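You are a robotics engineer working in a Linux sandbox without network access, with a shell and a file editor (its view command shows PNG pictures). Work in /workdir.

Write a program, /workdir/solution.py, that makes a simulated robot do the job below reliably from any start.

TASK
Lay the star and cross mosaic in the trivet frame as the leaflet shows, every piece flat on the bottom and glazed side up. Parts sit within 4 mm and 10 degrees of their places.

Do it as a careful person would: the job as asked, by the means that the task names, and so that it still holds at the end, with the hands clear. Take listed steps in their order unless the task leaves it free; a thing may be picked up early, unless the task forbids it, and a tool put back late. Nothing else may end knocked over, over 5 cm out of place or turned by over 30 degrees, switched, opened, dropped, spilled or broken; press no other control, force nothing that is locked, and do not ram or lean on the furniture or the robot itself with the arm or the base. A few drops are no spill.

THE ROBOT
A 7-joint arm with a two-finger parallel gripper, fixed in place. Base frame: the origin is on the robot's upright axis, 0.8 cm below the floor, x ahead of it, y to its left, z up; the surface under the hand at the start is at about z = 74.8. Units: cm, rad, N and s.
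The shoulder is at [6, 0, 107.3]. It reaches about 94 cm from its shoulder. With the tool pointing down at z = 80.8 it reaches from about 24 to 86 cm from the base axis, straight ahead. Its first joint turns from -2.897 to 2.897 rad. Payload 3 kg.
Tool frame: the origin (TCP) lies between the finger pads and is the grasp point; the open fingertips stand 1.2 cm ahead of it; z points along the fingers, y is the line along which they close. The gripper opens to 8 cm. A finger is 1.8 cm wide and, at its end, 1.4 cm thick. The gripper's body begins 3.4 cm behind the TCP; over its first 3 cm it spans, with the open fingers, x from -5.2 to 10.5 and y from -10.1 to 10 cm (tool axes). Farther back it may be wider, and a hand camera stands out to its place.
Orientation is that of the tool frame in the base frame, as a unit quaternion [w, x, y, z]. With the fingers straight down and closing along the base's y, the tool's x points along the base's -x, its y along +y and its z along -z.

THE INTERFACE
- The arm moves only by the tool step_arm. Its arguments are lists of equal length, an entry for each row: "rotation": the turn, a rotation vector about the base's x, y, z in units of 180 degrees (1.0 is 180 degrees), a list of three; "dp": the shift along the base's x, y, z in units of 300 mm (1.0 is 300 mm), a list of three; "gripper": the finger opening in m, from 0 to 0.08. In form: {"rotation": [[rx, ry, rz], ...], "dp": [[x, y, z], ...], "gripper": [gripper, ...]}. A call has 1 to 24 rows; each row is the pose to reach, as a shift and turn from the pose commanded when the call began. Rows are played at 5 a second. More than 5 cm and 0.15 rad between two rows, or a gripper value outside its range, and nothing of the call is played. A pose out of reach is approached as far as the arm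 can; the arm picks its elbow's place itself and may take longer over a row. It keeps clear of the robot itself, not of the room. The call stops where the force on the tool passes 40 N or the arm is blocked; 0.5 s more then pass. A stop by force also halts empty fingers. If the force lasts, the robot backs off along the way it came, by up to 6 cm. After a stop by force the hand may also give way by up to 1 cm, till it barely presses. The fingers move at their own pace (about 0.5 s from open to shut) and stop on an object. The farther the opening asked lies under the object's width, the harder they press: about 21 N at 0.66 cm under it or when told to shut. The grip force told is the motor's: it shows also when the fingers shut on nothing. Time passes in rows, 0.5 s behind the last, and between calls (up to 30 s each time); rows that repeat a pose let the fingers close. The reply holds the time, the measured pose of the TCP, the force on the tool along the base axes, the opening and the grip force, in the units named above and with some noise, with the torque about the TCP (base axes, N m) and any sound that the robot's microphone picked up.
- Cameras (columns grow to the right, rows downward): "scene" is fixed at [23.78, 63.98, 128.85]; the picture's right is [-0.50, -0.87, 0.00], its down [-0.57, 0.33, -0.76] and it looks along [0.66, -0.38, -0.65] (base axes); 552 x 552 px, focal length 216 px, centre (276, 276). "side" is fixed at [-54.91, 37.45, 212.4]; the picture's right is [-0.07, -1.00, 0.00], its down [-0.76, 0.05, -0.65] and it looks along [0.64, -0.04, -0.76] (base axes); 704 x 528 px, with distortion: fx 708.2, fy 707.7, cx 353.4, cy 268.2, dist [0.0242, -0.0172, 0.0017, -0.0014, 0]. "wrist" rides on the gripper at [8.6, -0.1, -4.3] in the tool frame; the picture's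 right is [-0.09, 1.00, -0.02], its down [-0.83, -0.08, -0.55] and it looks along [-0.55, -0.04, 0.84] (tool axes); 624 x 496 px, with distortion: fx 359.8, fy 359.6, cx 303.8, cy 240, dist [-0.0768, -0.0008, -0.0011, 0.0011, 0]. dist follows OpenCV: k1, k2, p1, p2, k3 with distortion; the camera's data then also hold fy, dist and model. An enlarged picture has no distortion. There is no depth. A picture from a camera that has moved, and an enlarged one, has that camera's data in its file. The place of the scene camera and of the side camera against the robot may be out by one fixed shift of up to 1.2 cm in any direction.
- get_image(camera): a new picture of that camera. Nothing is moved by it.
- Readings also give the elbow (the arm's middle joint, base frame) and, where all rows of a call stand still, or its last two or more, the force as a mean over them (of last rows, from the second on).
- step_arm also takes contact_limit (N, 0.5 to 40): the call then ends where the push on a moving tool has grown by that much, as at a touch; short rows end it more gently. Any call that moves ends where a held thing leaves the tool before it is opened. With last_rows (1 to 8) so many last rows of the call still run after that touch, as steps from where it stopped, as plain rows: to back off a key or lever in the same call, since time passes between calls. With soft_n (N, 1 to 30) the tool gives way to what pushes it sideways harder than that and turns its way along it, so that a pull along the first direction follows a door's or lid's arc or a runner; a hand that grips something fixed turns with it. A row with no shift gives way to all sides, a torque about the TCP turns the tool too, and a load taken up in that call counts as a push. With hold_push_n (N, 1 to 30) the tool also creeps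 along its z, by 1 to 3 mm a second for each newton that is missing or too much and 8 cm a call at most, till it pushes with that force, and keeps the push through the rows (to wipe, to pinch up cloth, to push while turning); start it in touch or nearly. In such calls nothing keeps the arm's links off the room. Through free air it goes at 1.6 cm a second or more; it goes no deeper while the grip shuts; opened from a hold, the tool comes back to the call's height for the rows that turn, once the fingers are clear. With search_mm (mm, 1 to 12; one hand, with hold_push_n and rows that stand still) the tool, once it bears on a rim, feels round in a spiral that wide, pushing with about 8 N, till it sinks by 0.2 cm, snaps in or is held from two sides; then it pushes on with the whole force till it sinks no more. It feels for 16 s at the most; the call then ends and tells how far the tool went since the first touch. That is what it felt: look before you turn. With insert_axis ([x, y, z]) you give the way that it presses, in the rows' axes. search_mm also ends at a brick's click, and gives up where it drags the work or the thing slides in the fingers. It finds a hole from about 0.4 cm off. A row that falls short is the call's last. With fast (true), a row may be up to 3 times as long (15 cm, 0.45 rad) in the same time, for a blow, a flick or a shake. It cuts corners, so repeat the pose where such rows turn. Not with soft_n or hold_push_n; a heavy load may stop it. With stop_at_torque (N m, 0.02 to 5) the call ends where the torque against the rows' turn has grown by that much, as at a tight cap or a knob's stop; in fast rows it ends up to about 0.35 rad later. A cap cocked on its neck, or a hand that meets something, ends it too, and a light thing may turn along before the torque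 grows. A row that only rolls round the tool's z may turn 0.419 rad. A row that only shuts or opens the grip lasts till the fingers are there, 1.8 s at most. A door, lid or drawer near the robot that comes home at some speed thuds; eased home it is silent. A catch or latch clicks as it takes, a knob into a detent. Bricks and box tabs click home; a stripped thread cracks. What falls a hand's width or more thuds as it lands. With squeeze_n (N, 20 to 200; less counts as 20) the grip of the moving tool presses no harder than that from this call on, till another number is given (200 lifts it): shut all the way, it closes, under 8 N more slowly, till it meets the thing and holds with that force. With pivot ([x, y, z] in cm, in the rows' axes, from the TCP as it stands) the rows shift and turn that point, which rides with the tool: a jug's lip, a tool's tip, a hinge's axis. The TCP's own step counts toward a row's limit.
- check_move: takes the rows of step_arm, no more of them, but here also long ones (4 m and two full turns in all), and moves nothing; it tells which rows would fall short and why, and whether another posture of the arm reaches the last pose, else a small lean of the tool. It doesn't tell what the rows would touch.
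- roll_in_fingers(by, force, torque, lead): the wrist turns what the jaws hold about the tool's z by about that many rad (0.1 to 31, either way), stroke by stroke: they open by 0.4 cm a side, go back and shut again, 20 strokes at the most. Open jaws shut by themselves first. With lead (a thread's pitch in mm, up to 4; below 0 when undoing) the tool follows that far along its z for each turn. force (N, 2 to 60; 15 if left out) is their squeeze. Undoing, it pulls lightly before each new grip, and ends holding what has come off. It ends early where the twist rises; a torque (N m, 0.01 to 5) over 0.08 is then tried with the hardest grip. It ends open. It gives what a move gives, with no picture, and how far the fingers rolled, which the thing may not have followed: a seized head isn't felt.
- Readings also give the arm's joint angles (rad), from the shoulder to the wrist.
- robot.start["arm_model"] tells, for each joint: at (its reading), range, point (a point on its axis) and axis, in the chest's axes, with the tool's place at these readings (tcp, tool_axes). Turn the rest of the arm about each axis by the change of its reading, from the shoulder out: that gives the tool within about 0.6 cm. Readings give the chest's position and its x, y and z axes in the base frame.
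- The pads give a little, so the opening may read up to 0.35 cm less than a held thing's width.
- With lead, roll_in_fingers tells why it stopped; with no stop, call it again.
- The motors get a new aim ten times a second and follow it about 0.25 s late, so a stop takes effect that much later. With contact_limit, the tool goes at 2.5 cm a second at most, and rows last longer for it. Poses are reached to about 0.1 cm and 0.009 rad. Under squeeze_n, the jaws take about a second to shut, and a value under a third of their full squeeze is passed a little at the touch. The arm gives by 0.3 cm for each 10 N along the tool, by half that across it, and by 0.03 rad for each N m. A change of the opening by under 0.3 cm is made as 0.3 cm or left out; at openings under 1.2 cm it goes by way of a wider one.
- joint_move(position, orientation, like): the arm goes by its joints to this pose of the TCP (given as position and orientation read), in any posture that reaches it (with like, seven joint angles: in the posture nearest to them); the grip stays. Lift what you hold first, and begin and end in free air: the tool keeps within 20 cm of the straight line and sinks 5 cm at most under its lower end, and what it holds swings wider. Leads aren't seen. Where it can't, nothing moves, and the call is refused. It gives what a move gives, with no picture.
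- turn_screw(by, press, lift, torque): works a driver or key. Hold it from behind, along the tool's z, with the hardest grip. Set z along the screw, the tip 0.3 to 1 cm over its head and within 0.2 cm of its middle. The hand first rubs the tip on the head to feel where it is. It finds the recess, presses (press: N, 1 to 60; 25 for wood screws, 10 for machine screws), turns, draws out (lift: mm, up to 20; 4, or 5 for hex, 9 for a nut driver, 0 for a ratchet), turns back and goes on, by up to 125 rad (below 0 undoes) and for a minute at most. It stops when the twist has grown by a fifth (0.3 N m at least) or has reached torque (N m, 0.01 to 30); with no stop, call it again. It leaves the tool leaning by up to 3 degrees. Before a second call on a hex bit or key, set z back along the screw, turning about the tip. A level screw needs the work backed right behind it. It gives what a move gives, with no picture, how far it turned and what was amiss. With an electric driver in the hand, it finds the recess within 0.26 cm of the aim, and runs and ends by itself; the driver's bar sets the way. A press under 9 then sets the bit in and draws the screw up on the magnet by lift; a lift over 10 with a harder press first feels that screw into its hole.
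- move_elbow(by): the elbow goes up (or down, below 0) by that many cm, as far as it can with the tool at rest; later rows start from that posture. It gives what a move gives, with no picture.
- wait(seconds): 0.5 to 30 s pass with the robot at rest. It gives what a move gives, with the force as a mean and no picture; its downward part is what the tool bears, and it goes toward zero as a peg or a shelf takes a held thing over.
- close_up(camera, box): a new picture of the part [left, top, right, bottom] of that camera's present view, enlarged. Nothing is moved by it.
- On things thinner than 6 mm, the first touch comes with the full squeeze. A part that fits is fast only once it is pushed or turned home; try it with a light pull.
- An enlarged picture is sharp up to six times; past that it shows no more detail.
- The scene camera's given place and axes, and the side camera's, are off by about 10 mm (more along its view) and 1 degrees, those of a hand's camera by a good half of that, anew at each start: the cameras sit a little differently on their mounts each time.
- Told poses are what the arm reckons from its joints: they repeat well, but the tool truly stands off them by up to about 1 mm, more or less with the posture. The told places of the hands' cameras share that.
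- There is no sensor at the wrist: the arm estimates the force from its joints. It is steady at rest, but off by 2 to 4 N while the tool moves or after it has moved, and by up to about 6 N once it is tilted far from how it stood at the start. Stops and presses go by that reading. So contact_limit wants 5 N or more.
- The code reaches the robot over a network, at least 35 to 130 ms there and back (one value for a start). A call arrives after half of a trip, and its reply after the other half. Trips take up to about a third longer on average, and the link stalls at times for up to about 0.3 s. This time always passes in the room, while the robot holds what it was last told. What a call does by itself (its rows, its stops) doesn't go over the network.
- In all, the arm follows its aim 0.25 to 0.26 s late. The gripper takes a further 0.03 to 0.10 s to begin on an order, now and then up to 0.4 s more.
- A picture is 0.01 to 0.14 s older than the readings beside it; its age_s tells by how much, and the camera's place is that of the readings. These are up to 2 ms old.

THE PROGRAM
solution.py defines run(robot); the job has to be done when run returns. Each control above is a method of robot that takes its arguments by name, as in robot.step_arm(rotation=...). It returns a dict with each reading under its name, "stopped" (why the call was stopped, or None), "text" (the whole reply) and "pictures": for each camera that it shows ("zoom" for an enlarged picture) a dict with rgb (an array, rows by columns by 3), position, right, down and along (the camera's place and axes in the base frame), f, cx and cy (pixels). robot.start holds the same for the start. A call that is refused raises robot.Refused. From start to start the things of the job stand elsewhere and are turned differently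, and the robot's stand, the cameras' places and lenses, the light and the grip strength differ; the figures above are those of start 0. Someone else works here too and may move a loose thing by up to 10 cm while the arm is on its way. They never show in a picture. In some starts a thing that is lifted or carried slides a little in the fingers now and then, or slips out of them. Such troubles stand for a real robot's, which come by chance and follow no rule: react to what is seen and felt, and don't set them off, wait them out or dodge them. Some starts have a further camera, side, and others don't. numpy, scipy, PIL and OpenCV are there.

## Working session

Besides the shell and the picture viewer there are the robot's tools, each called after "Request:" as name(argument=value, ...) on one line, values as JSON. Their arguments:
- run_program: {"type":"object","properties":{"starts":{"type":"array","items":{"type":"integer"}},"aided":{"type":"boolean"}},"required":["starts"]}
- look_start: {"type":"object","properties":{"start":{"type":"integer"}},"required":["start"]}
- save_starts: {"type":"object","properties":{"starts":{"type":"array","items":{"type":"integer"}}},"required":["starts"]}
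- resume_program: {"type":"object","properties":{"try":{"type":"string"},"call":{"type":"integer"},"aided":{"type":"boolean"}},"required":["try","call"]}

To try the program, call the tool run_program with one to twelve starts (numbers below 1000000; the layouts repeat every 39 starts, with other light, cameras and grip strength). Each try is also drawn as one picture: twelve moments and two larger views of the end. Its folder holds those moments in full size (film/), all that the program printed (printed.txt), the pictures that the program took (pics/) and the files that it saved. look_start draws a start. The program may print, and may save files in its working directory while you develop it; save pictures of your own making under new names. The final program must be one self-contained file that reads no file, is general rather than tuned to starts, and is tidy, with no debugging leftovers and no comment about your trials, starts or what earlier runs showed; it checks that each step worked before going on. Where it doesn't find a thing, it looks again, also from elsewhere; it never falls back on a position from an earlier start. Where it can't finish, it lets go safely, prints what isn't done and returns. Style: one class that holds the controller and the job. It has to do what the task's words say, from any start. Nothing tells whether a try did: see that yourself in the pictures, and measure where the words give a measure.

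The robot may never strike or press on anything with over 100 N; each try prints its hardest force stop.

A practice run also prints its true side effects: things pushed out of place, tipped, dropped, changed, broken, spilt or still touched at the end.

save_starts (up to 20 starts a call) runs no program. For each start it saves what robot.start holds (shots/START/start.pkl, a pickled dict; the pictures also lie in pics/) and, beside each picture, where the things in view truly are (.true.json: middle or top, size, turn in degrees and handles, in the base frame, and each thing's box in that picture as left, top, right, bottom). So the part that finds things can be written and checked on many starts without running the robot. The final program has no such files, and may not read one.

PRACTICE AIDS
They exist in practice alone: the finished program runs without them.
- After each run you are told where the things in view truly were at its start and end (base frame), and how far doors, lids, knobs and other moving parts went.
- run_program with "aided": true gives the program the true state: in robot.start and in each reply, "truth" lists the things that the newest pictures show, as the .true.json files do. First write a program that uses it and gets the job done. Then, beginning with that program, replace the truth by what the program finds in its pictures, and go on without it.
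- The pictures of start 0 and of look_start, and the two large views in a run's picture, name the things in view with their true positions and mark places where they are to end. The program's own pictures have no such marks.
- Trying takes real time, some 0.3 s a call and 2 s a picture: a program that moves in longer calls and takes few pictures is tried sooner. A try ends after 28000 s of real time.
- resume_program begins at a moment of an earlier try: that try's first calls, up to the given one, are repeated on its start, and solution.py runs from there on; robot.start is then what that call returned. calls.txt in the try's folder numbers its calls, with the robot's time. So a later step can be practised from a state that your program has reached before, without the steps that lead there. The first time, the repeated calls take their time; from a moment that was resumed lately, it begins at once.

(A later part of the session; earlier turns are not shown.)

```bash
cd /workdir && ls runs | tail -8 && wc -l dev/parts/* && cat dev/parts/e_job.py | sed -n 1,420p
```

```text
014_start7
014_start8
014_start9
015_start0
016_start1
016_start3
016_start7
016_start8
  133 dev/parts/a_geometry.py
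  208 dev/parts/b_vision.py
  175 dev/parts/c_things.py
  120 dev/parts/d_hand.py
  808 dev/parts/e_job.py
   92 dev/parts/z_debug.py
 1536 total
# ---------------------------------------------------------------------------- the job
CARRY = 3.3     # height of a carried piece over the table, in the kit's measure
SNUG = 0.2      # a laid piece is slid home if a corner of it is farther off than this
ALLOWED = 0.4


class MosaicJob:
    """Holds the robot, what it has seen so far, and the steps of the job."""

    def __init__(self, robot):
        self.robot = robot
        self.reading = robot.start
        self.commanded = read_pose(robot.start)
        self.stance = stance_of(self.commanded)
        self.opening = 0.0
        self.mishaps = np.zeros((0, 6))     # stances at which something went wrong
        self.mount = np.linalg.inv(self.commanded) @ camera_pose(robot.start['pictures']['wrist'])
        self.correction = np.eye(4)
        self.table = SHOULDER[2] - 33       # a first guess: the height of the robot's own plate
        self.size = 1.0
        self.frame = None
        self.leaflet = None
        self.grid = plane_grid(SHOULDER, 110, 0.5)
        self.bare = self.margin = None
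        self.standing = np.zeros((0, 3))
        self.loose = []
        self.slots = []
        self.held = None

    # ------------------------------------------------------------------ moving
    def play(self, stances, **options):
        """Play stances as rows. False if the arm was stopped or fell short."""
        for first in range(0, len(stances), 20):
            poses = [tool_pose(stance) for stance in stances[first:first + 20]]
            self.reading = self.robot.step_arm(
                rotation=[(Rotation.from_matrix(p[:3, :3] @ self.commanded[:3, :3].T).as_rotvec() / np.pi).tolist()
                          for p in poses],
                dp=[((p[:3, 3] - self.commanded[:3, 3]) / 30).tolist() for p in poses],
                gripper=[self.opening / 100] * len(poses), **options)
            if self.reading['stopped'] or any('out of reach' in key for key in self.reading):
                self.commanded = read_pose(self.reading)
                self.stance = stance_of(self.commanded)
                return False
            self.commanded = poses[-1]
        self.stance = np.array(stances[-1])
        return True

    @staticmethod
    def between(start, goal, step):
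        way = goal - start
        rows = int(max(np.linalg.norm(way[:3]) / step, np.linalg.norm(way[3:]) / 0.115)) + 1
        return list(np.linspace(start, goal, rows + 1)[1:])

    def glide(self, goal, step=3.5, **options):
        return self.play(self.between(self.stance, goal, step), **options)

    def feel_to(self, goal, step):
        """Move slowly and stop at a touch. True if nothing was touched."""
        return self.glide(goal, step, contact_limit=6)

    def set_fingers(self, opening):
        self.opening = float(np.clip(opening, 0, 8))
        self.play([self.stance] * 2)
        return self.reading['finger_gap']

    def settle(self):
        """Let the arm come to rest, and keep the reckoned pose from drifting off the measured one."""
        self.reading = self.robot.wait(seconds=0.5)
        off = np.linalg.inv(self.commanded) @ read_pose(self.reading)
        self.commanded = self.commanded @ offset_pose(
            0.25 * np.r_[off[:3, 3], Rotation.from_matrix(off[:3, :3]).as_rotvec()])

    def note_mishap(self, stance):
        self.mishaps = np.vstack([self.mishaps, stance])

    def risk(self, stance):
        """A cost for a stance that is hard to reach, has failed before or is near what stands on the table."""
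        near = self.standing[np.linalg.norm(self.standing[:, :2] - stance[:2], axis=1) < 28]
        unlike = np.linalg.norm((self.mishaps - stance) / [3, 3, 20, 0.3, 0.15, 0.15], axis=1)
        return strain(stance) + crowding(room(HAND, stance, near), 2.5, 0.6) + 4 * np.exp(-unlike ** 2).sum() ** 2

    def inland(self, points):
        """How far points lie within the table's edges."""
        return sample(self.margin, (np.asarray(points)[:, :2] - self.grid[0, 0]) / 0.5)

    def travel(self, goal):
        """Go to a stance by a free way. A held piece stays low and over the table."""
        start = self.stance
        higher = max(start[2], goal[2])
        levels = [higher, higher + 5] if self.held else self.table + np.array([9, 14, 21, 35])
        spots = [start[:2], goal[:2], (start[:2] + goal[:2]) / 2]
        spots += [round_shoulder(radius, azimuth(spot)) for spot in spots for radius in (70, 62, 54, 46)]
        unavoidable = max(self.risk(start), self.risk(goal))
        best = None
        for z, spot in itertools.product(levels, [None] + spots):
            turn = [] if spot is None else [np.r_[spot, z, start[3:]], np.r_[spot, z, goal[3:]]]
            way = [start, np.r_[start[:2], z, start[3:]], *turn, np.r_[goal[:2], z, goal[3:]], goal]
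            if spot is None and not self.held:
                way = [start, raised(start, max(z - start[2], 0)), raised(goal, max(z - goal[2], 0)), goal]
            cost = (np.linalg.norm(np.diff(way, axis=0)[:, :3], axis=1).sum() / 20 + 0.3 * len(turn)
                    + (z - higher if self.held else 0))
            if best and cost >= best[0]:
                continue
            rows = [row for a, b in zip(way, way[1:]) for row in self.between(a, b, 2.0)]
            cost += max(max(map(self.risk, rows)) - unavoidable, 0)
            if self.held:
                cost += 2 * max(min(6, *self.inland([start, goal])) - self.inland(rows).min(), 0)
            if not best or cost < best[0]:
                best = cost, way
        return all(self.swing(stance) for stance in best[1][1:] if np.abs(stance - self.stance).max() > 1e-3)

    def swing(self, goal):
        """Go straight through free air, and bring the elbow back up whenever it has sunk aside."""
        rows = self.between(self.stance, goal, 2.0 if self.held else 4.0)
        for stretch in np.array_split(rows, len(rows) // 15 + 1):
            arrived = self.play(stretch)
            if self.reading['stopped']:
                return False
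            wrist = carried(self.commanded, [0, 0, -FLANGE])
            if not arrived or abs(turned(self.reading['elbow'][:2] - SHOULDER[:2], -azimuth(wrist))[1]) > 7:
                self.reading = self.robot.move_elbow(by=20)
            if not arrived and not self.glide(stretch[-1], 2.0):
                self.note_mishap(stretch[-1])
                return False
        return True

    # ------------------------------------------------------------------ looking
    def snap(self, around=None):
        """A view from the hand's camera, enlarged round the given points if there are any."""
        self.settle()
        if around is None:
            picture = self.robot.get_image(camera='wrist')['pictures']['wrist']
        else:
            whole = make_view(self.robot.start['pictures']['wrist'], self.correction)
            whole.pose = read_pose(self.reading) @ self.mount @ self.correction
            pixels, extent = project(whole, around), np.array(whole.hidden.shape[::-1])
            half = extent / 2 * np.clip((np.ptp(pixels, axis=0) / extent).max() + 0.1, 0.2, 1)
            middle = np.clip((pixels.min(axis=0) + pixels.max(axis=0)) / 2, half, extent - half)
            box = np.r_[middle - half, middle + half].round().astype(int).tolist()
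            picture = self.robot.close_up(camera='wrist', box=box)['pictures']['zoom']
        view = make_view(picture, self.correction)
        view.tool, view.gap = view.told @ np.linalg.inv(self.mount), self.reading['finger_gap']
        return self.corrected(view)

    def corrected(self, view):
        view.pose = view.told @ self.correction
        view.hidden[:] = 0
        paint_fingers(view, view.tool, view.gap, 0.6 if self.held else FINGERTIP)
        return view

    def aimed(self, point, yaw, lean, distance):
        """The stance from which the hand's camera shows a point well clear of the fingers."""
        return stance_with(carried(self.mount, [0, -0.1 * distance, distance]), point, [yaw, lean, 0])

    def overlook(self, angle, radius, lean):
        self.opening = 0.0
        self.travel(np.r_[round_shoulder(radius, angle), self.table + 35, angle, lean, 0])
        return self.snap()

    def look_at(self, point, distance, unlike=None):
        """View a point as steeply as the arm can, but from well aside of another view if one is given."""
        def cost(stance):
            eye = (tool_pose(stance) @ self.mount)[:3, 3]
            alike = max(0.5 * distance - np.linalg.norm(eye - unlike.pose[:3, 3]), 0) if unlike else 0
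            return self.risk(stance) + 10 * stance[4] + abs(stance[3] - self.stance[3]) + 2 * alike

        self.opening = 0.0
        self.travel(min((self.aimed(point, self.stance[3] + turn * DEG, lean * DEG, distance)
                         for turn in range(-300, 301, 30) for lean in (-36, -26, -16, -6, 4)), key=cost))
        return self.snap()

    def table_colour(self, view, spot):
        """The colour that the bare table has in a view, near a spot."""
        cells = self.grid[::3, ::3][self.bare[::3, ::3]]
        pixels = project(view, at_height(cells[np.argsort(np.linalg.norm(cells - spot, axis=1))[:300]], self.table))
        pixels = pixels[in_sight(view.hidden, pixels)][:150]
        return np.median(sample(view.colours, pixels) if len(pixels) else view.colours[::9, ::9].reshape(-1, 3), axis=0)

    # ------------------------------------------------------------------ getting to know the table
    def find_frame(self):
        """Look round from above until the frame shows."""
        first = azimuth(self.stance)
        toward_front = -1 if first > 30 * DEG else 1
        angles = [first + toward_front * turn * DEG for turn in (0, 25, 50, 75, -25, 100, -50, 125, -75, 150)]
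        for radius, angle in itertools.product((60, 48), [a for a in angles if abs(a) < 125 * DEG]):
            view = self.overlook(angle, radius, -17 * DEG)
            for pose in match_outline(view, 'frame', np.r_[round_shoulder(radius, angle), self.table + RIM], 45,
                                      sized(np.arange(0.86, 1.17, 0.05)), 0.4, 0.66):
                self.frame, self.size = pose, pose[2, 2]
                return
        raise RuntimeError('the trivet frame was not found')

    def read_leaflet(self):
        """Find the leaflet and list the slots in the order of its steps. Gives the view of it."""
        for turn in (0, -12, 12, -30, 30, -50, 50):
            view = self.overlook(azimuth(self.frame[:3, 3]) + turn * DEG, 52, 28 * DEG)
            self.leaflet, likeness = find_leaflet(view, self.table)
            stars, steps = read_stars(view, self.leaflet, self.table)
            if (likeness > 0.68 and set(steps) == {'blue star', 'yellow star'}
                    and all(list(stars.values()).count(name) == 2 for name in steps)):
                break
        else:
            raise RuntimeError('the leaflet could not be read')
        quarters = np.arange(4) * 90 * DEG
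        places = [('corner', turned([-PITCH, -PITCH], yaw), yaw) for yaw in quarters]
        places += [('edge', turned([0, -PITCH], yaw), yaw) for yaw in quarters]
        places += [(name, np.multiply(quarter, PITCH / 2), 0)
                   for name in steps for quarter in stars if stars[quarter] == name]
        places += [('cross', (0, 0), 0)]
        self.slots = [SimpleNamespace(name=name, kind=name.split()[-1], place=level_pose(*spot, FLOOR, yaw),
                                      lies=None, slid=0) for name, spot, yaw in places]
        self.standing = self.leaflet_points()
        return view

    def leaflet_points(self):
        spots = np.dstack(np.meshgrid(np.linspace(0, SHEET[0], 31), np.linspace(0, SHEET[1], 22))).reshape(-1, 2)
        return on_sheet(self.leaflet, self.table, spots) + at_height(turned([0, -0.5], self.leaflet[2]), 0)

    def sight_frame(self, turn, lean, distance):
        """A view of the empty frame with the pixels of its corners; None if it doesn't show."""
        centre = self.frame[:3, 3] + [0, 0, RIM]
        stances = [self.aimed(centre, azimuth(centre) + turn * DEG, tilt * DEG, distance + more)
                   for more in (0, 4, 8) for tilt in (lean, 0, -30)]
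        self.travel(min(stances, key=lambda stance: max(self.risk(stance), 0.5)))
        view = self.snap()
        for pose in match_outline(view, 'frame', centre, 26, sized(self.size * np.arange(0.88, 1.13, 0.03)), 0.3, 0.45)[:2]:
            pose, seen, agree = fit_pose([sight_of(view, 'frame')], pose, (1, 1, 1, 0.03, 0.03, 0.1),
                                         (0.7, 0.5, 0.3, 0.2, 0.2))
            if seen > 0.6 and agree > 0.8:
                view.corners = project(view, ring_of('frame', pose, RIM))
                return view
        return None

    def calibrate(self):
        """Measure the camera's mount, the kit's size and the table's height on the empty frame."""
        views = [self.sight_frame(*how) for how in ((-85, 0, 21), (-20, -25, 29), (160, -20, 21), (100, 0, 24))]
        views = [view for view in views if view]
        if len(views) < 3 or not self.fit_mount(views, self.table, 1.5):
            return False
        table = self.touch_floor() - FLOOR * self.size
        last = self.sight_frame(40, 0, 15)
        return abs(table - self.table) < 0.6 and bool(last) and self.fit_mount(views + [last], table, 0.002)

    def fit_mount(self, views, table, doubt):
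        """Make the views of the frame agree, with the table's height known to within doubt."""
        spread = np.array([0.5, 0.5, 0.7, 0.01, 0.01, 0.01, 2, 2, doubt, 0.1, 0.1])
        guess = np.r_[np.zeros(6), self.frame[:2, 3], table, yaw_of(self.frame), self.size]

        def misses(scaled):
            numbers = guess + scaled * spread
            corners = ring_of('frame', level_pose(*numbers[6:]), RIM)
            return np.array([to_pixels(view, carried(np.linalg.inv(view.told @ offset_pose(numbers)), corners))
                             - view.corners for view in views])

        best = least_squares(lambda scaled: np.r_[misses(scaled).ravel(), 0.5 * scaled], np.zeros(len(guess))).x
        if np.abs(misses(best)).mean(axis=(1, 2)).max() > 1.2:
            return False
        found = guess + best * spread
        self.correction, self.frame = offset_pose(found), level_pose(*found[6:])
        self.table, self.size = found[8], found[10]
        return True

    def touch_floor(self):
        """The height of the frame's bottom, felt with the shut fingers."""
        point = carried(self.frame, [0, 0, FLOOR]) + [0, 0, FINGERTIP]
        touch = min((np.r_[point, azimuth(point) + turn * DEG, 0, 0] for turn in (40, 10, 70, -20)), key=self.risk)
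        if not self.travel(raised(touch, 4)):
            return np.inf
        if self.feel_to(raised(touch, 0.7), 0.3):
            self.feel_to(raised(touch, -0.9), 0.06)
        height = self.reading['position'][2] - FINGERTIP
        self.glide(raised(touch, 8))
        return height

    def sweep(self, radius, lean, turns):
        """Views from above along an arc round the robot, each with the point of the table under it."""
        for turn in turns:
            angle = azimuth(self.frame[:3, 3]) + turn * DEG
            yield self.overlook(angle, radius, lean * DEG), np.r_[round_shoulder(radius, angle), self.table]

    def survey(self):
        """Map the table round the frame: the loose pieces, and what else stands there."""
        views = [*self.sweep(48, -30, (-22, 12, 46)), *self.sweep(64, -19, (56, 32, 8, -16, -40))]
        self.bare, top = map_table([view for view, _ in views], self.grid, self.table, self.frame)
        self.margin = 0.5 * ndimage.distance_transform_edt(top).astype(np.float32)
        for view, centre in views:
            self.notice(view, centre, 36)
        other = top & ~self.bare
        other[other] = cKDTree(np.vstack([self.lying(), self.leaflet_points()])[:, :2]).query(self.grid[other])[0] > 3
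        labels, _ = ndimage.label(ndimage.binary_opening(other, np.ones((4, 4))))
        large = (np.bincount(labels.ravel()) * 0.5 ** 2 > 60)[labels]
        rim = (labels > 0) & ~ndimage.binary_erosion(labels > 0)
        self.standing = np.vstack([self.leaflet_points()]
                                  + [at_height(self.grid[rim & large][::3], self.table + z) for z in (2, 6, 10)])

    def prepare(self):
        self.find_frame()
        leaflet_view = self.read_leaflet()
        for _ in range(4):
            if self.calibrate():
                break
            self.find_frame()
        else:
            raise RuntimeError('the views of the frame do not agree')
        self.leaflet, _ = find_leaflet(self.corrected(leaflet_view), self.table)
        for _ in range(3):
            before = self.frame
            self.standing = self.leaflet_points()
            self.survey()
            self.view_frame()
            if apart('frame', self.frame, before) < 1:
                break

    # ------------------------------------------------------------------ keeping track of things
    def laid(self, without=None):
        return [(slot.kind, self.frame @ slot.lies) for slot in self.slots
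                if slot.lies is not None and slot is not without]

    def empty_slots(self, name=None):
        return [slot for slot in self.slots if slot.lies is None and name in (None, slot.name)]

    def lying(self, without=None, near=None):
        """Points on top of the frame and the pieces, but for one piece or slot."""
        things = [(piece.kind, piece.pose) for piece in self.loose if piece is not without]
        points = np.vstack([carried(pose, top_of(kind))
                            for kind, pose in things + self.laid(without) + [('frame', self.frame)]])
        return points if near is None else points[np.linalg.norm(points[:, :2] - near[:2], axis=1) < 15]

    def astray(self, piece):
        """Whether a loose piece lies on anything but the table."""
        return np.abs(ring_of(piece.kind, piece.pose)[:, 2] - self.table).max() > 0.3

    def forget(self, piece):
        self.loose = [other for other in self.loose if other is not piece]

    def replace(self, olds, piece):
        """Put a newly seen piece in the place of older sightings, keeping the surest name."""
        for old in olds:
            self.forget(old)
            if old.kind == piece.kind and old.vivid > piece.vivid:
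                piece.name, piece.vivid = old.name, old.vivid
        self.loose.append(piece)

    def printed(self, piece):
        """Whether what looks like a piece is a part of the leaflet."""
        across, behind = turned(ring_of(piece.kind, piece.pose)[:, :2] - self.leaflet[:2], -self.leaflet[2]).T
        return np.any((behind > -0.5) & (np.abs(across) < self.leaflet[3] / 2 + behind / 2))

    def notice(self, view, centre, half):
        """Add the loose pieces that a view shows flat on the table round a point of it."""
        def overlap(piece, kind, pose):
            points, normals = along_outline(OUTLINE[piece.kind], 0.8)
            core = carried(np.linalg.inv(pose) @ piece.pose, at_height(points - 0.3 * normals, 0))
            return depth_in(OUTLINE[kind], core).max() > 0

        taken = [('frame', self.frame)] + [(piece.kind, piece.pose) for piece in self.loose if self.astray(piece)]
        for kind in MIDDLE:
            for piece in find_pieces(view, kind, np.r_[centre[:2], self.table], half, self.size, self.table_colour):
                if not self.printed(piece) and not any(overlap(piece, *thing) for thing in taken):
                    self.replace([old for old in self.loose if overlap(piece, old.kind, old.pose)], piece)
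                    taken.append((kind, piece.pose))

    def notice_tumbled(self, views, kind, centre):
        """Add the loose pieces of a kind that two views show round a point, however they lie."""
        taken = [middle_of(*thing) for thing in self.laid()]
        for piece in find_tumbled(views, kind, np.r_[centre[:2], self.table + 2.2 * self.size], 12, self.size,
                                  self.table_colour):
            middle, heights = middle_of(kind, piece.pose), ring_of(kind, piece.pose)[:, 2] - self.table
            if (-0.3 < heights.min() < 2.6 and not self.printed(piece)
                    and all(np.linalg.norm(middle - other) > 0.8 for other in taken)):
                if not self.astray(piece):
                    piece.pose = level_pose(*piece.pose[:2, 3], self.table, yaw_of(piece.pose), self.size)
                self.replace([old for old in self.loose if old.kind == kind
                              and np.linalg.norm(middle_of(kind, old.pose) - middle) < 1.2], piece)
                taken.append(middle)

    def locate_frame(self, view, covers=()):
        """Fit the frame in a view, wherever near its last place it now is."""
        free = (0.5, 0.5, 0.03, 0, 0, 0.05)
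        pose, seen, agree = fit_pose([sight_of(view, 'frame', [*covers, *self.laid()])], self.frame, free,
                                     (0.4, 0.25, 0.15, 0.1))
        if agree > 0.65 and seen > 0.08:
            self.frame = pose
            return True
        for match in match_outline(view, 'frame', carried(self.frame, [0, 0, RIM]), 30, sized([self.size]), 0.25, 0.4)[:3]:
            pose, seen, agree = fit_pose([sight_of(view, 'frame', covers)], match, free, (0.5, 0.3, 0.15, 0.1))
            if agree > 0.65 and seen > 0.5 and abs(wrapped(yaw_of(pose) - yaw_of(self.frame))) < 45 * DEG:
                self.frame = pose
                return True
        return False

    def view_frame(self):
        """A steep view of the whole frame, which is found anew if it was moved."""
        view = None
        for distance in (25, 36, 36, 40):
            before = self.frame
            view = self.look_at(carried(before, [0, 0, RIM]), distance, unlike=view)
            if self.locate_frame(view):
                if distance > 25 or apart('frame', self.frame, before) > 3:
                    view = self.look_at(carried(self.frame, [0, 0, RIM]), 25)
                    self.locate_frame(view)
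                return view
        raise RuntimeError('the trivet frame is no longer seen')

    def inspect(self, slot, views):
        """Note how a piece lies in a slot, if the views show that slot. Two views also tell if it is flat."""
        nominal = self.frame @ slot.place
        sights = [sight_of(view, slot.kind, walls=False) for view in views]
        pose, seen, agree = max((fit_pose(sights, nominal, SLIDING if len(views) == 1 else TUMBLING, reaches)
                                 for reaches in ((0.2, 0.15, 0.1), (0.45, 0.3, 0.2, 0.1))), key=lambda fit: fit[2])
        flat = np.abs(ring_of(slot.kind, pose)[:, 2] - nominal[2, 3]).max() < 0.25
        if seen > 0.45 * (3 - len(views)):
            there = agree > 0.7 and flat and apart(slot.kind, pose, nominal) < 0.7
            slot.lies = (np.linalg.inv(self.frame) @ level_pose(*pose[:2, 3], nominal[2, 3], yaw_of(pose), self.size)
                         if there else None)

    def review(self, kinds=()):
        """Check every slot from two sides, and look for the pieces that are missing from them."""
        views = [self.view_frame()]
        views.append(self.look_at(carried(self.frame, [0, 0, RIM]), 22, unlike=views[0]))
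```

```bash
cd /workdir && sed -n 420,808p dev/parts/e_job.py; cat dev/parts/z_debug.py
```

```text
        views.append(self.look_at(carried(self.frame, [0, 0, RIM]), 22, unlike=views[0]))
        kinds = set(kinds)
        for slot in self.slots:
            if slot.lies is not None or slot.kind in kinds:
                self.inspect(slot, views)
                if slot.lies is None:
                    kinds.add(slot.kind)
        self.notice(views[0], self.frame[:3, 3], 20)
        for kind in kinds:
            self.notice_tumbled(views, kind, self.frame[:3, 3])

    def look_for(self, kind, spot):
        """Look closely at the place where a piece was last known to be."""
        off_frame = np.linalg.norm(spot[:2] - self.frame[:2, 3])
        if off_frame < 13:
            self.review([kind])
        if off_frame > 8:
            point = np.r_[spot[:2], self.table + THICK]
            views = [self.look_at(point, 26)]
            views.append(self.look_at(point, 22, unlike=views[0]))
            self.locate_frame(views[0])
            self.notice(views[0], point, 20)
            self.notice_tumbled(views, kind, point)

    def search(self, name):
        """Look all over the table and the frame until a piece of this name is found, loose or laid."""
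        def found():
            return any(piece.name == name for piece in self.loose) or not self.empty_slots(name)

        kind = name.split()[-1]
        self.review([kind])
        for radius, lean, turns in ((70, -10, range(-42, 70, 18)), (56, -25, range(68, -50, -22)),
                                    (42, -25, range(-40, 85, 30))):
            if found():
                return
            for view, centre in self.sweep(radius, lean, turns):
                self.notice(view, centre, 32)
        spots = [carried(self.frame, [*turned([0, -11], k * 90 * DEG), 0]) for k in range(4)]
        for spot in spots + [piece.pose[:3, 3] for piece in self.loose]:
            if not found():
                self.look_for(kind, spot)
        if not found():
            raise RuntimeError(f'no {name} was found that lies glazed side up')

    # ------------------------------------------------------------------ planning
    def cost_at(self, stance, lying):
        height = carried(tool_pose(stance), BODY_CORNERS)[:, 2].min() - self.table
        return self.risk(stance) + crowding(min(room(BODY, stance, lying), height), 0.8, 0.2)

    def picking(self, pose, grip, lying):
        """How to take a piece with a grip, less deep where the fingers have no room: cost, stance, grip."""
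        lying = lying[np.linalg.norm(lying[:, :2] - pose[:2, 3], axis=1) < 16]
        fingers = finger_boxes(grip.width, grip.width + 0.6)
        tips = [corner for box in fingers for corner in itertools.product(*box.T)]
        for less in (0, 0.15, 0.25, 0.33):
            shallow = SimpleNamespace(held=grip.held @ level_pose(0, 0, -less / self.size, 0), width=grip.width)
            square = holding(pose, shallow)
            roll = np.clip(square[5], -15 * DEG, 15 * DEG)
            stance = stance_with([0, 0, FINGERTIP], carried(tool_pose(square), [0, 0, FINGERTIP]), [*square[3:5], roll])
            space = room(fingers, stance, lying)
            low = carried(tool_pose(stance), tips)[:, 2].min() < self.table + 0.08
            if space > 0.06 and not low:
                break
        cost = self.cost_at(stance, lying) + crowding(space, 0.5, 0.06) + 100 * low + 30 * less
        return cost + 20 * abs(square[5] - roll) * grip.width, stance, shallow

    def laying(self, slots, grips):
        """For each grip, the cheapest way to lay a piece with it: (cost, slot, pose in the frame)."""
        lying = self.lying(near=self.frame[:3, 3])[::4]
        ways = [(slot, slot.place @ level_pose(0, 0, 0, 2 * np.pi * k / SYMMETRY[slot.kind]))
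                for slot in slots for k in range(SYMMETRY[slot.kind])]
        options = []
        for grip in grips:
            stances = [holding(self.frame @ place, grip) for _, place in ways]
            costs = [self.cost_at(s, lying) + 0.3 * abs(s[3] - azimuth(s) - 20 * DEG) for s in stances]
            options.append((min(costs) + grip.cost, *ways[int(np.argmin(costs))]))
        return options

    def plan(self, pieces):
        """Choose a piece, a grip, a slot and a pose in it. Without a slot, it is to be put down and taken anew."""
        grips = grips_of(pieces[0].kind, self.size)
        options = self.laying(self.empty_slots(pieces[0].name), grips)
        laying = np.array([option[0] for option in options])
        if laying.min() > 100:
            raise RuntimeError(f'the hand cannot get at the place for a {pieces[0].name}')
        plans = []
        for piece in pieces:
            lying = self.lying(without=piece)
            picking = np.array([self.picking(piece.pose, grip, lying)[0] for grip in grips])
            direct = int(np.argmin(picking + laying))
            plans.append((picking[direct] + laying[direct], piece, grips[direct], *options[direct][1:]))
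            picking += [0.3 * grip.cost for grip in grips]
            plans.append((picking.min() + laying.min() + 5, piece, grips[int(picking.argmin())], None, None))
            plans.append((laying.min() + 40, piece, None, None, None))
        return min(plans, key=lambda plan: plan[0])[1:]

    def resting_place(self):
        """A free place on the table from which the held piece is easy to lay."""
        piece, lying = self.held, self.lying()
        cells = self.grid[::4, ::4][self.bare[::4, ::4]]
        awkward = (2 * np.maximum(9 - cKDTree(lying[:, :2]).query(cells)[0], 0) ** 2
                   + np.maximum(15 - cKDTree(self.standing[:, :2]).query(cells)[0], 0) ** 2
                   + 2 * np.maximum(10 - self.inland(cells), 0) ** 2
                   + np.maximum(np.abs(np.linalg.norm(cells - SHOULDER[:2], axis=1) - 60) - 12, 0) ** 2
                   + 0.1 * np.linalg.norm(cells - self.stance[:2], axis=1))
        grips = [grip for grip in grips_of(piece.kind, self.size) if grip.cost < 12]
        laying = [option[0] for option in self.laying(self.empty_slots(piece.name), grips)]
        easiest = np.argsort(laying)[:8]

        def cost(pose):
            stance = holding(pose, piece.grip)
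            later = min(self.picking(pose, grips[k], lying)[0] + laying[k] for k in easiest)
            return 2 * self.cost_at(stance, lying) + 0.3 * abs(stance[3] - self.stance[3]) + later

        return min((level_pose(*cells[awkward.argmin()], self.table, yaw * DEG, self.size)
                    @ level_pose(*np.negative(MIDDLE[piece.kind]), 0, 0) for yaw in range(0, 360, 25)), key=cost)

    def roomier_place(self, piece):
        """Where to slide a piece that cannot be gripped: into a slot close by, else toward room and reach."""
        middle = middle_of(piece.kind, piece.pose)
        for slot in self.empty_slots(piece.name):
            nominal = self.frame @ slot.place
            turn = wrapped(yaw_of(nominal) - yaw_of(piece.pose), 2 * np.pi / SYMMETRY[piece.kind])
            if np.linalg.norm((middle_of(slot.kind, nominal) - middle)[:2]) < 2 and abs(turn) < 25 * DEG:
                return level_pose(*nominal[:3, 3], yaw_of(piece.pose) + turn, self.size)
        lying = np.vstack([self.lying(without=piece), self.standing])
        walls = cKDTree(lying[lying[:, 2] > ring_of(piece.kind, piece.pose)[:, 2].min() + 0.4, :2])
        outline = carried(piece.pose, top_of(piece.kind))[:, :2]

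        def cost(shift):
            gaps = np.array([walls.query(outline + share * shift)[0].min() for share in np.linspace(0.15, 1, 8)])
            far = np.linalg.norm(middle[:2] + shift - SHOULDER[:2]) - 76
            return (100 * np.maximum(0.4 - gaps, 0).sum() + 3 * max(3 - gaps[-1], 0) + max(far, 0)
                    + 3 * max(6 - self.inland([middle[:2] + shift])[0], 0) + 0.2 * np.linalg.norm(shift))

        shift = min((turned([length, 0], way * DEG) for length in (1.5, 3, 5, 7) for way in range(0, 360, 20)), key=cost)
        return level_pose(*shift, 0, 0) @ piece.pose

    # ------------------------------------------------------------------ handling a piece
    def slide(self, thing, pose, goal):
        """Put the shut fingertips lightly on a loose or laid piece and slide it from its pose to another."""
        kind, lying = thing.kind, self.lying(without=thing, near=pose[:3, 3])
        move = (level_pose(*middle_of(kind, goal)[:2], 0, wrapped(yaw_of(goal) - yaw_of(pose)))
                @ level_pose(*-middle_of(kind, pose)[:2], 0, 0))
        spots = [MIDDLE[kind]] + [spot for spot in MIDDLE[kind] + 0.55 * (OUTLINE[kind] - MIDDLE[kind])
                                  if depth_in(OUTLINE[kind], [spot])[0] > 0.2]
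        ways = []
        for spot, yaw, lean in itertools.product(spots, range(0, 360, 20), np.array([0, 10, -20, -32, -42]) * DEG):
            point = carried(pose, [*spot, THICK])
            start = stance_of(tool_pose(stance_with([np.sign(lean) * FINGER_HALF_WIDTH, 0, FINGERTIP], point,
                                                    [azimuth(point) + yaw * DEG, lean, 0])))
            end = np.r_[carried(move, start[:3]), start[3] + yaw_of(move), start[4:]]
            beside = room(finger_boxes(0, 0), raised(start, -0.3), lying)
            ways.append((self.cost_at(start, lying) + self.cost_at(end, lying) + 5 * max(0.2 - beside, 0)
                         + 3 * np.linalg.norm(np.subtract(spot, MIDDLE[kind])) + 10 * abs(lean)
                         + 0.2 * abs(start[3] - self.stance[3]), start, end))
        cost, start, end = min(ways, key=lambda way: way[0])
        if cost > 100:
            return False
        self.opening = 0.0
        if self.travel(raised(start, 2.5)):
            if self.feel_to(raised(start, 0.4), 0.25):
                self.feel_to(raised(start, -0.12), 0.1)
            self.glide(raised(end, self.stance[2] - end[2]), 0.2, contact_limit=9)
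            self.glide(raised(self.stance, 7), 1.0)
        return True

    def take(self, piece, grip):
        """Look at a piece once more, grip it and lift it a little."""
        _, stance, _ = self.picking(piece.pose, grip, self.lying(without=piece))
        self.opening = min(grip.width + 1.4, 8.0)
        if not self.travel(raised(stance, 7)):
            return False
        view = self.snap()
        spread = 0.2 * np.array(TUMBLING) if self.astray(piece) else SLIDING
        pose, seen, agree = fit_pose([sight_of(view, piece.kind, walls=not self.astray(piece))], piece.pose, spread,
                                     (0.45, 0.3, 0.2, 0.15, 0.1))
        self.notice(view, pose[:3, 3], 14)
        self.forget(piece)
        if seen < 0.5 or agree < 0.6:
            return False
        piece.pose, name = pose, piece.name
        self.replace([old for old in self.loose
                      if np.linalg.norm(middle_of(old.kind, old.pose) - middle_of(piece.kind, pose)) < 1], piece)
        lying = self.lying(without=piece)
        cost, stance, piece.grip = self.picking(pose, grip, lying)
        if cost > 100 or piece.name != name:
            return False
        spare = next((by for by in (1.4, 1.1, 0.8)
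                      if room(finger_boxes(grip.width, grip.width + 1.5 * by), stance, lying) > 0.06), 0.55)
        self.opening = min(grip.width + spare, 8.0)
        self.forget(piece)
        if self.glide(raised(stance, 2.5), 1.5):
            self.feel_to(stance, 0.2)
        if self.stance[2] > stance[2] + 0.15 or abs(self.set_fingers(0) + 0.1 - grip.width) > 0.35:
            self.note_mishap(stance)
            self.set_fingers(max(grip.width, self.reading['finger_gap']) + spare)
            self.glide(raised(stance, 5), 1.0)
            return False
        self.held = piece
        lowest = ring_of(piece.kind, pose)[:, 2].min()
        self.glide(raised(stance, self.table + CARRY * self.size - lowest), 0.6)
        return self.still_held()

    def still_held(self):
        if self.held and self.reading['stopped']:
            self.settle()
        if self.reading['finger_gap'] < 0.3:
            self.held = None
        return self.held is not None

    def sight_held(self, walls):
        pose = read_pose(self.reading) @ self.held.grip.held
        view = self.snap(np.vstack([ring_of(self.held.kind, pose, z) for z in (0, THICK)]))
        return sight_of(view, self.held.kind, walls=walls)

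    def measure_held(self):
        """See how the piece sits in the fingers now. False if that cannot be made out."""
        grip, sight = self.held.grip, self.sight_held(walls=True)
        to_pads = np.linalg.inv(sight.view.pose) @ sight.view.tool @ level_pose(0, 0, 1, 0)

        def fitted(slide):
            start = offset_pose(slide) @ level_pose(0, 0, -1, 0) @ grip.held
            offset, _, agree = fit_edges([sight], lambda d: [to_pads @ offset_pose(d) @ start],
                                         (0.2, 0.03, 0.1, 0.01, 0.08, 0.03), (0.3, 0.2, 0.15, 0.1, 0.1))
            return agree[0], level_pose(0, 0, 1, 0) @ offset_pose(offset) @ start

        agree, held = fitted(np.zeros(6))
        if agree < 0.8:
            slides = itertools.product((0, -0.4, 0.4, -0.8, 0.8), (0, 0.3), (0, -0.15, 0.15, -0.35, 0.35))
            agree, held = max((fitted([x, 0, z, 0, pitch, 0]) for x, z, pitch in slides), key=lambda fit: fit[0])
        if agree > 0.6:
            grip.held = held
        return agree > 0.6

    def let_go(self):
        self.set_fingers(self.reading['finger_gap'] + 0.8)
        self.held = None
        self.glide(raised(self.stance, 1.5), 0.5)
        self.glide(raised(self.stance, 7))

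    def put_down(self):
        """Put the held piece on a free part of the table."""
        for _ in range(3):
            pose = self.resting_place()
            arrived = self.travel(raised(holding(pose, self.held.grip), CARRY * self.size))
            if arrived and self.still_held():
                self.measure_held()
                self.feel_to(raised(holding(pose, self.held.grip), -0.08), 0.2)
                self.let_go()
            if not self.still_held():
                return
        raise RuntimeError('no free place on the table could be reached')

    def lay(self, slot, place):
        """Carry the held piece over its slot, line it up by sight and lower it in."""
        piece, grip = self.held, self.held.grip
        for _ in range(4):
            arrived = self.travel(raised(holding(self.frame @ place, grip), (CARRY - FLOOR) * self.size))
            if not (self.still_held() and arrived and self.measure_held()):
                return False
            view, before = self.snap(), self.frame
            if not self.locate_frame(view, [(piece.kind, view.tool @ grip.held)]):
                return False
            goal, lying = holding(self.frame @ place, grip), self.lying()
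            if self.cost_at(goal, lying) > 100:
                return False
            if apart('frame', self.frame, before) > 0.8:
                continue
            fingers = finger_boxes(grip.width, grip.width + 0.8)
            drop = next((by for by in np.arange(-0.08, 1.2, 0.03) if room(fingers, raised(goal, by), lying) > 0.12), 1.2)
            if self.lower(goal, drop):
                self.let_go()
                return True
            if not self.still_held():
                return False
            self.glide(raised(self.stance, 1.5), 0.5)
        self.note_mishap(self.stance)
        return False

    def lower(self, goal, drop):
        """Come down to drop above a stance, taking out what the arm is off by. False if the piece snags or shifts."""
        lead = np.zeros(6)
        clear = THICK * self.size + 0.25
        for height in np.linspace(clear + 0.6, clear, 4):
            if not self.feel_to(raised(goal, height) + lead, 0.2):
                return False
            lead[:3] += 0.5 * (raised(goal, height)[:3] - self.reading['position'])
        self.feel_to(raised(goal, drop) + lead, 0.1)
        if not self.still_held() or self.reading['position'][2] > goal[2] + max(drop, 0) + 0.2:
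            return False
        sight = self.sight_held(walls=False)
        _, _, agree = fit_pose([sight], sight.view.tool @ self.held.grip.held, 0.05 * np.array(TUMBLING), (0.1, 0.1))
        return self.still_held() and agree > 0.5

    def glance(self, slot):
        """Check from where the hand is that a slot is filled and that the other laid pieces are still in place."""
        view = self.snap()
        filled = [other for other in self.slots if other.lies is not None or other is slot]
        if self.locate_frame(view):
            for other in filled:
                self.inspect(other, [view])
        missing = [other.kind for other in filled if other.lies is None]
        if missing:
            self.review(missing)

    # ------------------------------------------------------------------ the steps
    def off_by(self, slot):
        return self.size * apart(slot.kind, slot.lies, slot.place)

    def tidy(self):
        """Slide home a laid piece that is a little off. False if there is none."""
        for slot in self.slots:
            if slot.lies is not None and slot.slid < 4 and self.off_by(slot) > SNUG + 0.05 * slot.slid:
                slot.slid += 1
                if self.slide(slot, self.frame @ slot.lies, self.frame @ slot.place):
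                    self.glance(slot)
                return True
        return False

    def advance(self):
        """Handle one piece: first any that has gone astray, else one for the leaflet's next step."""
        name = self.empty_slots()[0].name
        self.loose = [piece for piece in self.loose if self.empty_slots(piece.name) or piece.kind == 'star']
        strays = sorted((piece for piece in self.loose if self.astray(piece) and self.empty_slots(piece.name)),
                        key=lambda piece: -middle_of(piece.kind, piece.pose)[2])
        pieces = strays[:1] or [piece for piece in self.loose if piece.name == name]
        if not pieces:
            self.search(name)
            return
        piece, grip, slot, place = self.plan(pieces)
        if grip is None:
            goal = self.roomier_place(piece)
            if not self.slide(piece, piece.pose, goal):
                raise RuntimeError(f'the hand cannot get at a {piece.name}')
            self.forget(piece)
            self.look_for(piece.kind, middle_of(piece.kind, goal))
        elif not self.take(piece, grip):
            self.look_for(piece.kind, middle_of(piece.kind, piece.pose))
        elif slot and piece.name == name and len(strays) < 2:
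            if self.lay(slot, place):
                self.glance(slot)
                return
            if self.still_held():
                self.put_down()
                spot = self.stance
                self.review()
                self.look_for(piece.kind, spot)
            else:
                self.look_for(piece.kind, self.stance)
        else:
            self.put_down()
            self.look_for(piece.kind, self.stance)

    def lay_all(self):
        for _ in range(70):
            if not any(map(self.astray, self.loose)) and self.tidy():
                continue
            if self.empty_slots():
                self.advance()
                continue
            self.review()
            if not self.empty_slots() and not self.tidy():
                return
        raise RuntimeError('too many steps went wrong')

    def withdraw(self):
        """Set down what is held and lift the hand clear."""
        if self.still_held():
            self.feel_to(raised(self.stance, -CARRY - 0.5), 0.2)
            self.let_go()
        self.glide(raised(self.stance, max(self.table + 15 - self.stance[2], 0)))

    def run(self):
        try:
            self.prepare()
            self.lay_all()
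        except (RuntimeError, self.robot.Refused) as trouble:
            print(f'The job is not finished: {trouble}.')
        self.withdraw()
        undone = [slot.name for slot in self.slots if slot.lies is None or self.off_by(slot) > ALLOWED]
        if undone:
            print(f'Not in place: {", ".join(undone)}.')
        elif self.slots:
            print(f'All pieces lie flat, at most {10 * max(map(self.off_by, self.slots)):.1f} mm off their places.')


def run(robot):
    MosaicJob(robot).run()


# ======================= debugging tail
import pickle, time, traceback, functools
_LOG = []; _PICS = []; _JOB = [None]
np.set_printoptions(precision=2, suppress=True, linewidth=250)
def _f(a):
    if isinstance(a, np.ndarray) and a.shape == (4, 4):
        return 'P(%.2f %.2f %.2f y%.1f t%.1f)' % (*a[:3, 3], yaw_of(a) / DEG, np.degrees(np.arccos(min(1, abs(a[2, 2]) / np.linalg.norm(a[:3, 2])))))
    if isinstance(a, np.ndarray) and a.shape == (6,) and a[2] > 50: return 'S(%.2f %.2f %.2f y%.1f l%.1f r%.1f)' % (*a[:3], *(a[3:] / DEG))
    if isinstance(a, SimpleNamespace):
        if hasattr(a, 'colours'): return 'view%d' % getattr(a, 'n', -1)
        return '<' + ' '.join(_f(v) for k, v in vars(a).items() if k in ('name', 'pose', 'place', 'width', 'cost', 'held')) + '>'
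    if isinstance(a, (list, tuple)): return '[' + ', '.join(_f(x) for x in a[:13]) + ']'
    if isinstance(a, (float, np.floating)): return '%.2f' % a
    return str(a)[:60].replace('\n', '')
def _log(*a): _LOG.append('%6.1f c%d ' % (_JOB[0].reading['time_s'], _JOB[0].robot.calls) + ' '.join(x if isinstance(x, str) else _f(x) for x in a))
def _wrap(name, after=None, args=True):
    if not hasattr(MosaicJob, name): return
    old = getattr(MosaicJob, name)
    def new(self, *a, **k):
        r = old(self, *a, **k)
        _log(name, *(a if args else ()), '->', r, *(after(self, *a) if after else ()))
        return r
    setattr(MosaicJob, name, new)
for _n in 'plan take lay put_down search touch_floor resting_place roomier_place slide review look_for view_frame note_mishap'.split(): _wrap(_n)
_wrap('find_frame', lambda s: (s.frame, s.size)); _wrap('read_leaflet', lambda s: (s.leaflet, [x.name for x in s.slots[8:12]]))
_wrap('fit_mount', lambda s, *a: (len(a[0]), s.correction, s.frame, '%.4f' % s.size), False)
_wrap('survey', lambda s: (len(s.loose), ''.join(sorted(p.name[:2] for p in s.loose)), [p.vivid for p in s.loose if p.kind == 'star'], len(s.standing)))
_wrap('notice_tumbled', lambda s, v, k, c: ([p for p in s.loose if p.kind == k],))
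_wrap('set_fingers'); _wrap('measure_held', lambda s: (s.held.grip.held,) if s.held else ())
_wrap('locate_frame', lambda s, *a: (s.frame,), False)
_wrap('lower', lambda s, g, d: ('off mm', 10 * (np.array(s.reading['position']) - raised(g, d)[:3])))
_FITS = []
_wrap('inspect', lambda s, slot, *a: ('RES', np.linalg.inv(slot.place) @ slot.lies if slot.lies is not None else None, 'FIT', *max(_FITS[-2:], key=lambda f: f[2].mean())))
_play = MosaicJob.play
def _p(self, st, **k):
    r = _play(self, st, **k)
    if not r: _log('!! STOP', st[-1], 'at', self.stance, str(self.reading['stopped']), self.reading['force'], str([v for x, v in self.reading.items() if 'reach' in x]))
    else: _log('   move', st[-1], 'err', 10 * (np.array(self.reading['position']) - st[-1][:3]), (stance_of(read_pose(self.reading)) - st[-1])[3:] / DEG, 'gap', self.reading['finger_gap'], 'F', self.reading['force'], 'j', self.reading['joint angles'][:3])
    return r
MosaicJob.play = _p
_mv = make_view
def make_view(picture, correction):
    v = _mv(picture, correction); v.picture = picture; return v
_snap = MosaicJob.snap
def _s(self, *a, **k):
    v = _snap(self, *a, **k); v.n = len(_PICS)
    _PICS.append(dict(picture=v.picture, correction=self.correction, tool=v.tool, gap=v.gap, frame=self.frame, size=self.size, table=self.table, laid=self.laid(), t=self.reading['time_s'], truth=self.robot.truth,
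                      held=(self.held.kind, self.held.grip.held) if self.held else None)); _log('   snap', v)
    return v
MosaicJob.snap = _s
_fe = fit_edges
def fit_edges(sights, *a):
    r = _fe(sights, *a)
    who = [f.name for f in traceback.extract_stack(limit=5)]
    _FITS.append((r[0] * 10, r[1], r[2]))
    if not {'find_pieces', 'find_tumbled', 'inspect'} & set(who) and not ('fitted' in who and '<genexpr>' in who): _log('   fit', sights[0].kind, r[0] * 10, r[1], r[2])
    return r
class _Spy:
    def __init__(self, robot): self.r = robot; self.start = robot.start; self.Refused = robot.Refused; self.truth = None; self.calls = 0
    def __getattr__(self, name):
        def call(**k):
            r = getattr(self.r, name)(**k); self.calls += 1
            if name in ('get_image', 'close_up'): self.truth = r.get('truth')
            if name in ('move_elbow', 'joint_move'): _log('   ' + name, r['joint angles'])
            if any('sound' in x or 'heard' in x for x in r): _log('!! SOUND', str({x: v for x, v in r.items() if 'sound' in x or 'heard' in x}))
            return r
        return call
def _things(T): return T['things'] if isinstance(T, dict) else T
def _score(job, robot):
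    T = _things(robot.get_image(camera='wrist')['truth'])
    t = [t for t in T if t['name'] == 'trivet frame'][0]; s = job.size; y = t['yaw'] * DEG
    F = level_pose(*(np.array(t['centre'][:2]) + turned([0, 3.5 * s], y)), t['foot_top_z'][0], y, s); out = []
    for slot in job.slots:
        P = F @ slot.place; want = carried(P, [*{'edge': (0, 1.58), 'corner': (1.53, 1.53)}.get(slot.kind, (0, 0)), THICK / 2])
        c = [t for t in T if t['name'] == slot.kind + ' piece']
        if not c: out.append((999, 0, 0)); continue
        t = min(c, key=lambda t: np.linalg.norm(t['centre'] - want))
        out.append((10 * np.linalg.norm((t['centre'] - want)[:2]), 10 * abs(t['centre'][2] - want[2]), abs(wrapped(t['yaw'] * DEG - yaw_of(P), 2 * np.pi / SYMMETRY[slot.kind])) / DEG))
    _log('SCORE', str(np.round(out, 1).tolist())); print('worst mm/dz/deg', np.max(out, axis=0).round(1))
def run(robot):
    job = _JOB[0] = MosaicJob(_Spy(robot)); t0 = time.process_time()
    try:
        job.run()
        if 'truth' in robot.start: _score(job, robot)
    except Exception:
        _LOG.append('!! ' + traceback.format_exc()); print(traceback.format_exc()[-400:])
    open('log.txt', 'w').write('\n'.join(_LOG) + '\n')
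    state = {k: v for k, v in vars(job).items() if k not in ('robot', 'reading')}
    pickle.dump((_PICS, state), open('log.pkl', 'wb'))
    print('cpu %.0f pics %d stops %d' % (time.process_time() - t0, len(_PICS), sum('!!' in l for l in _LOG)))
```

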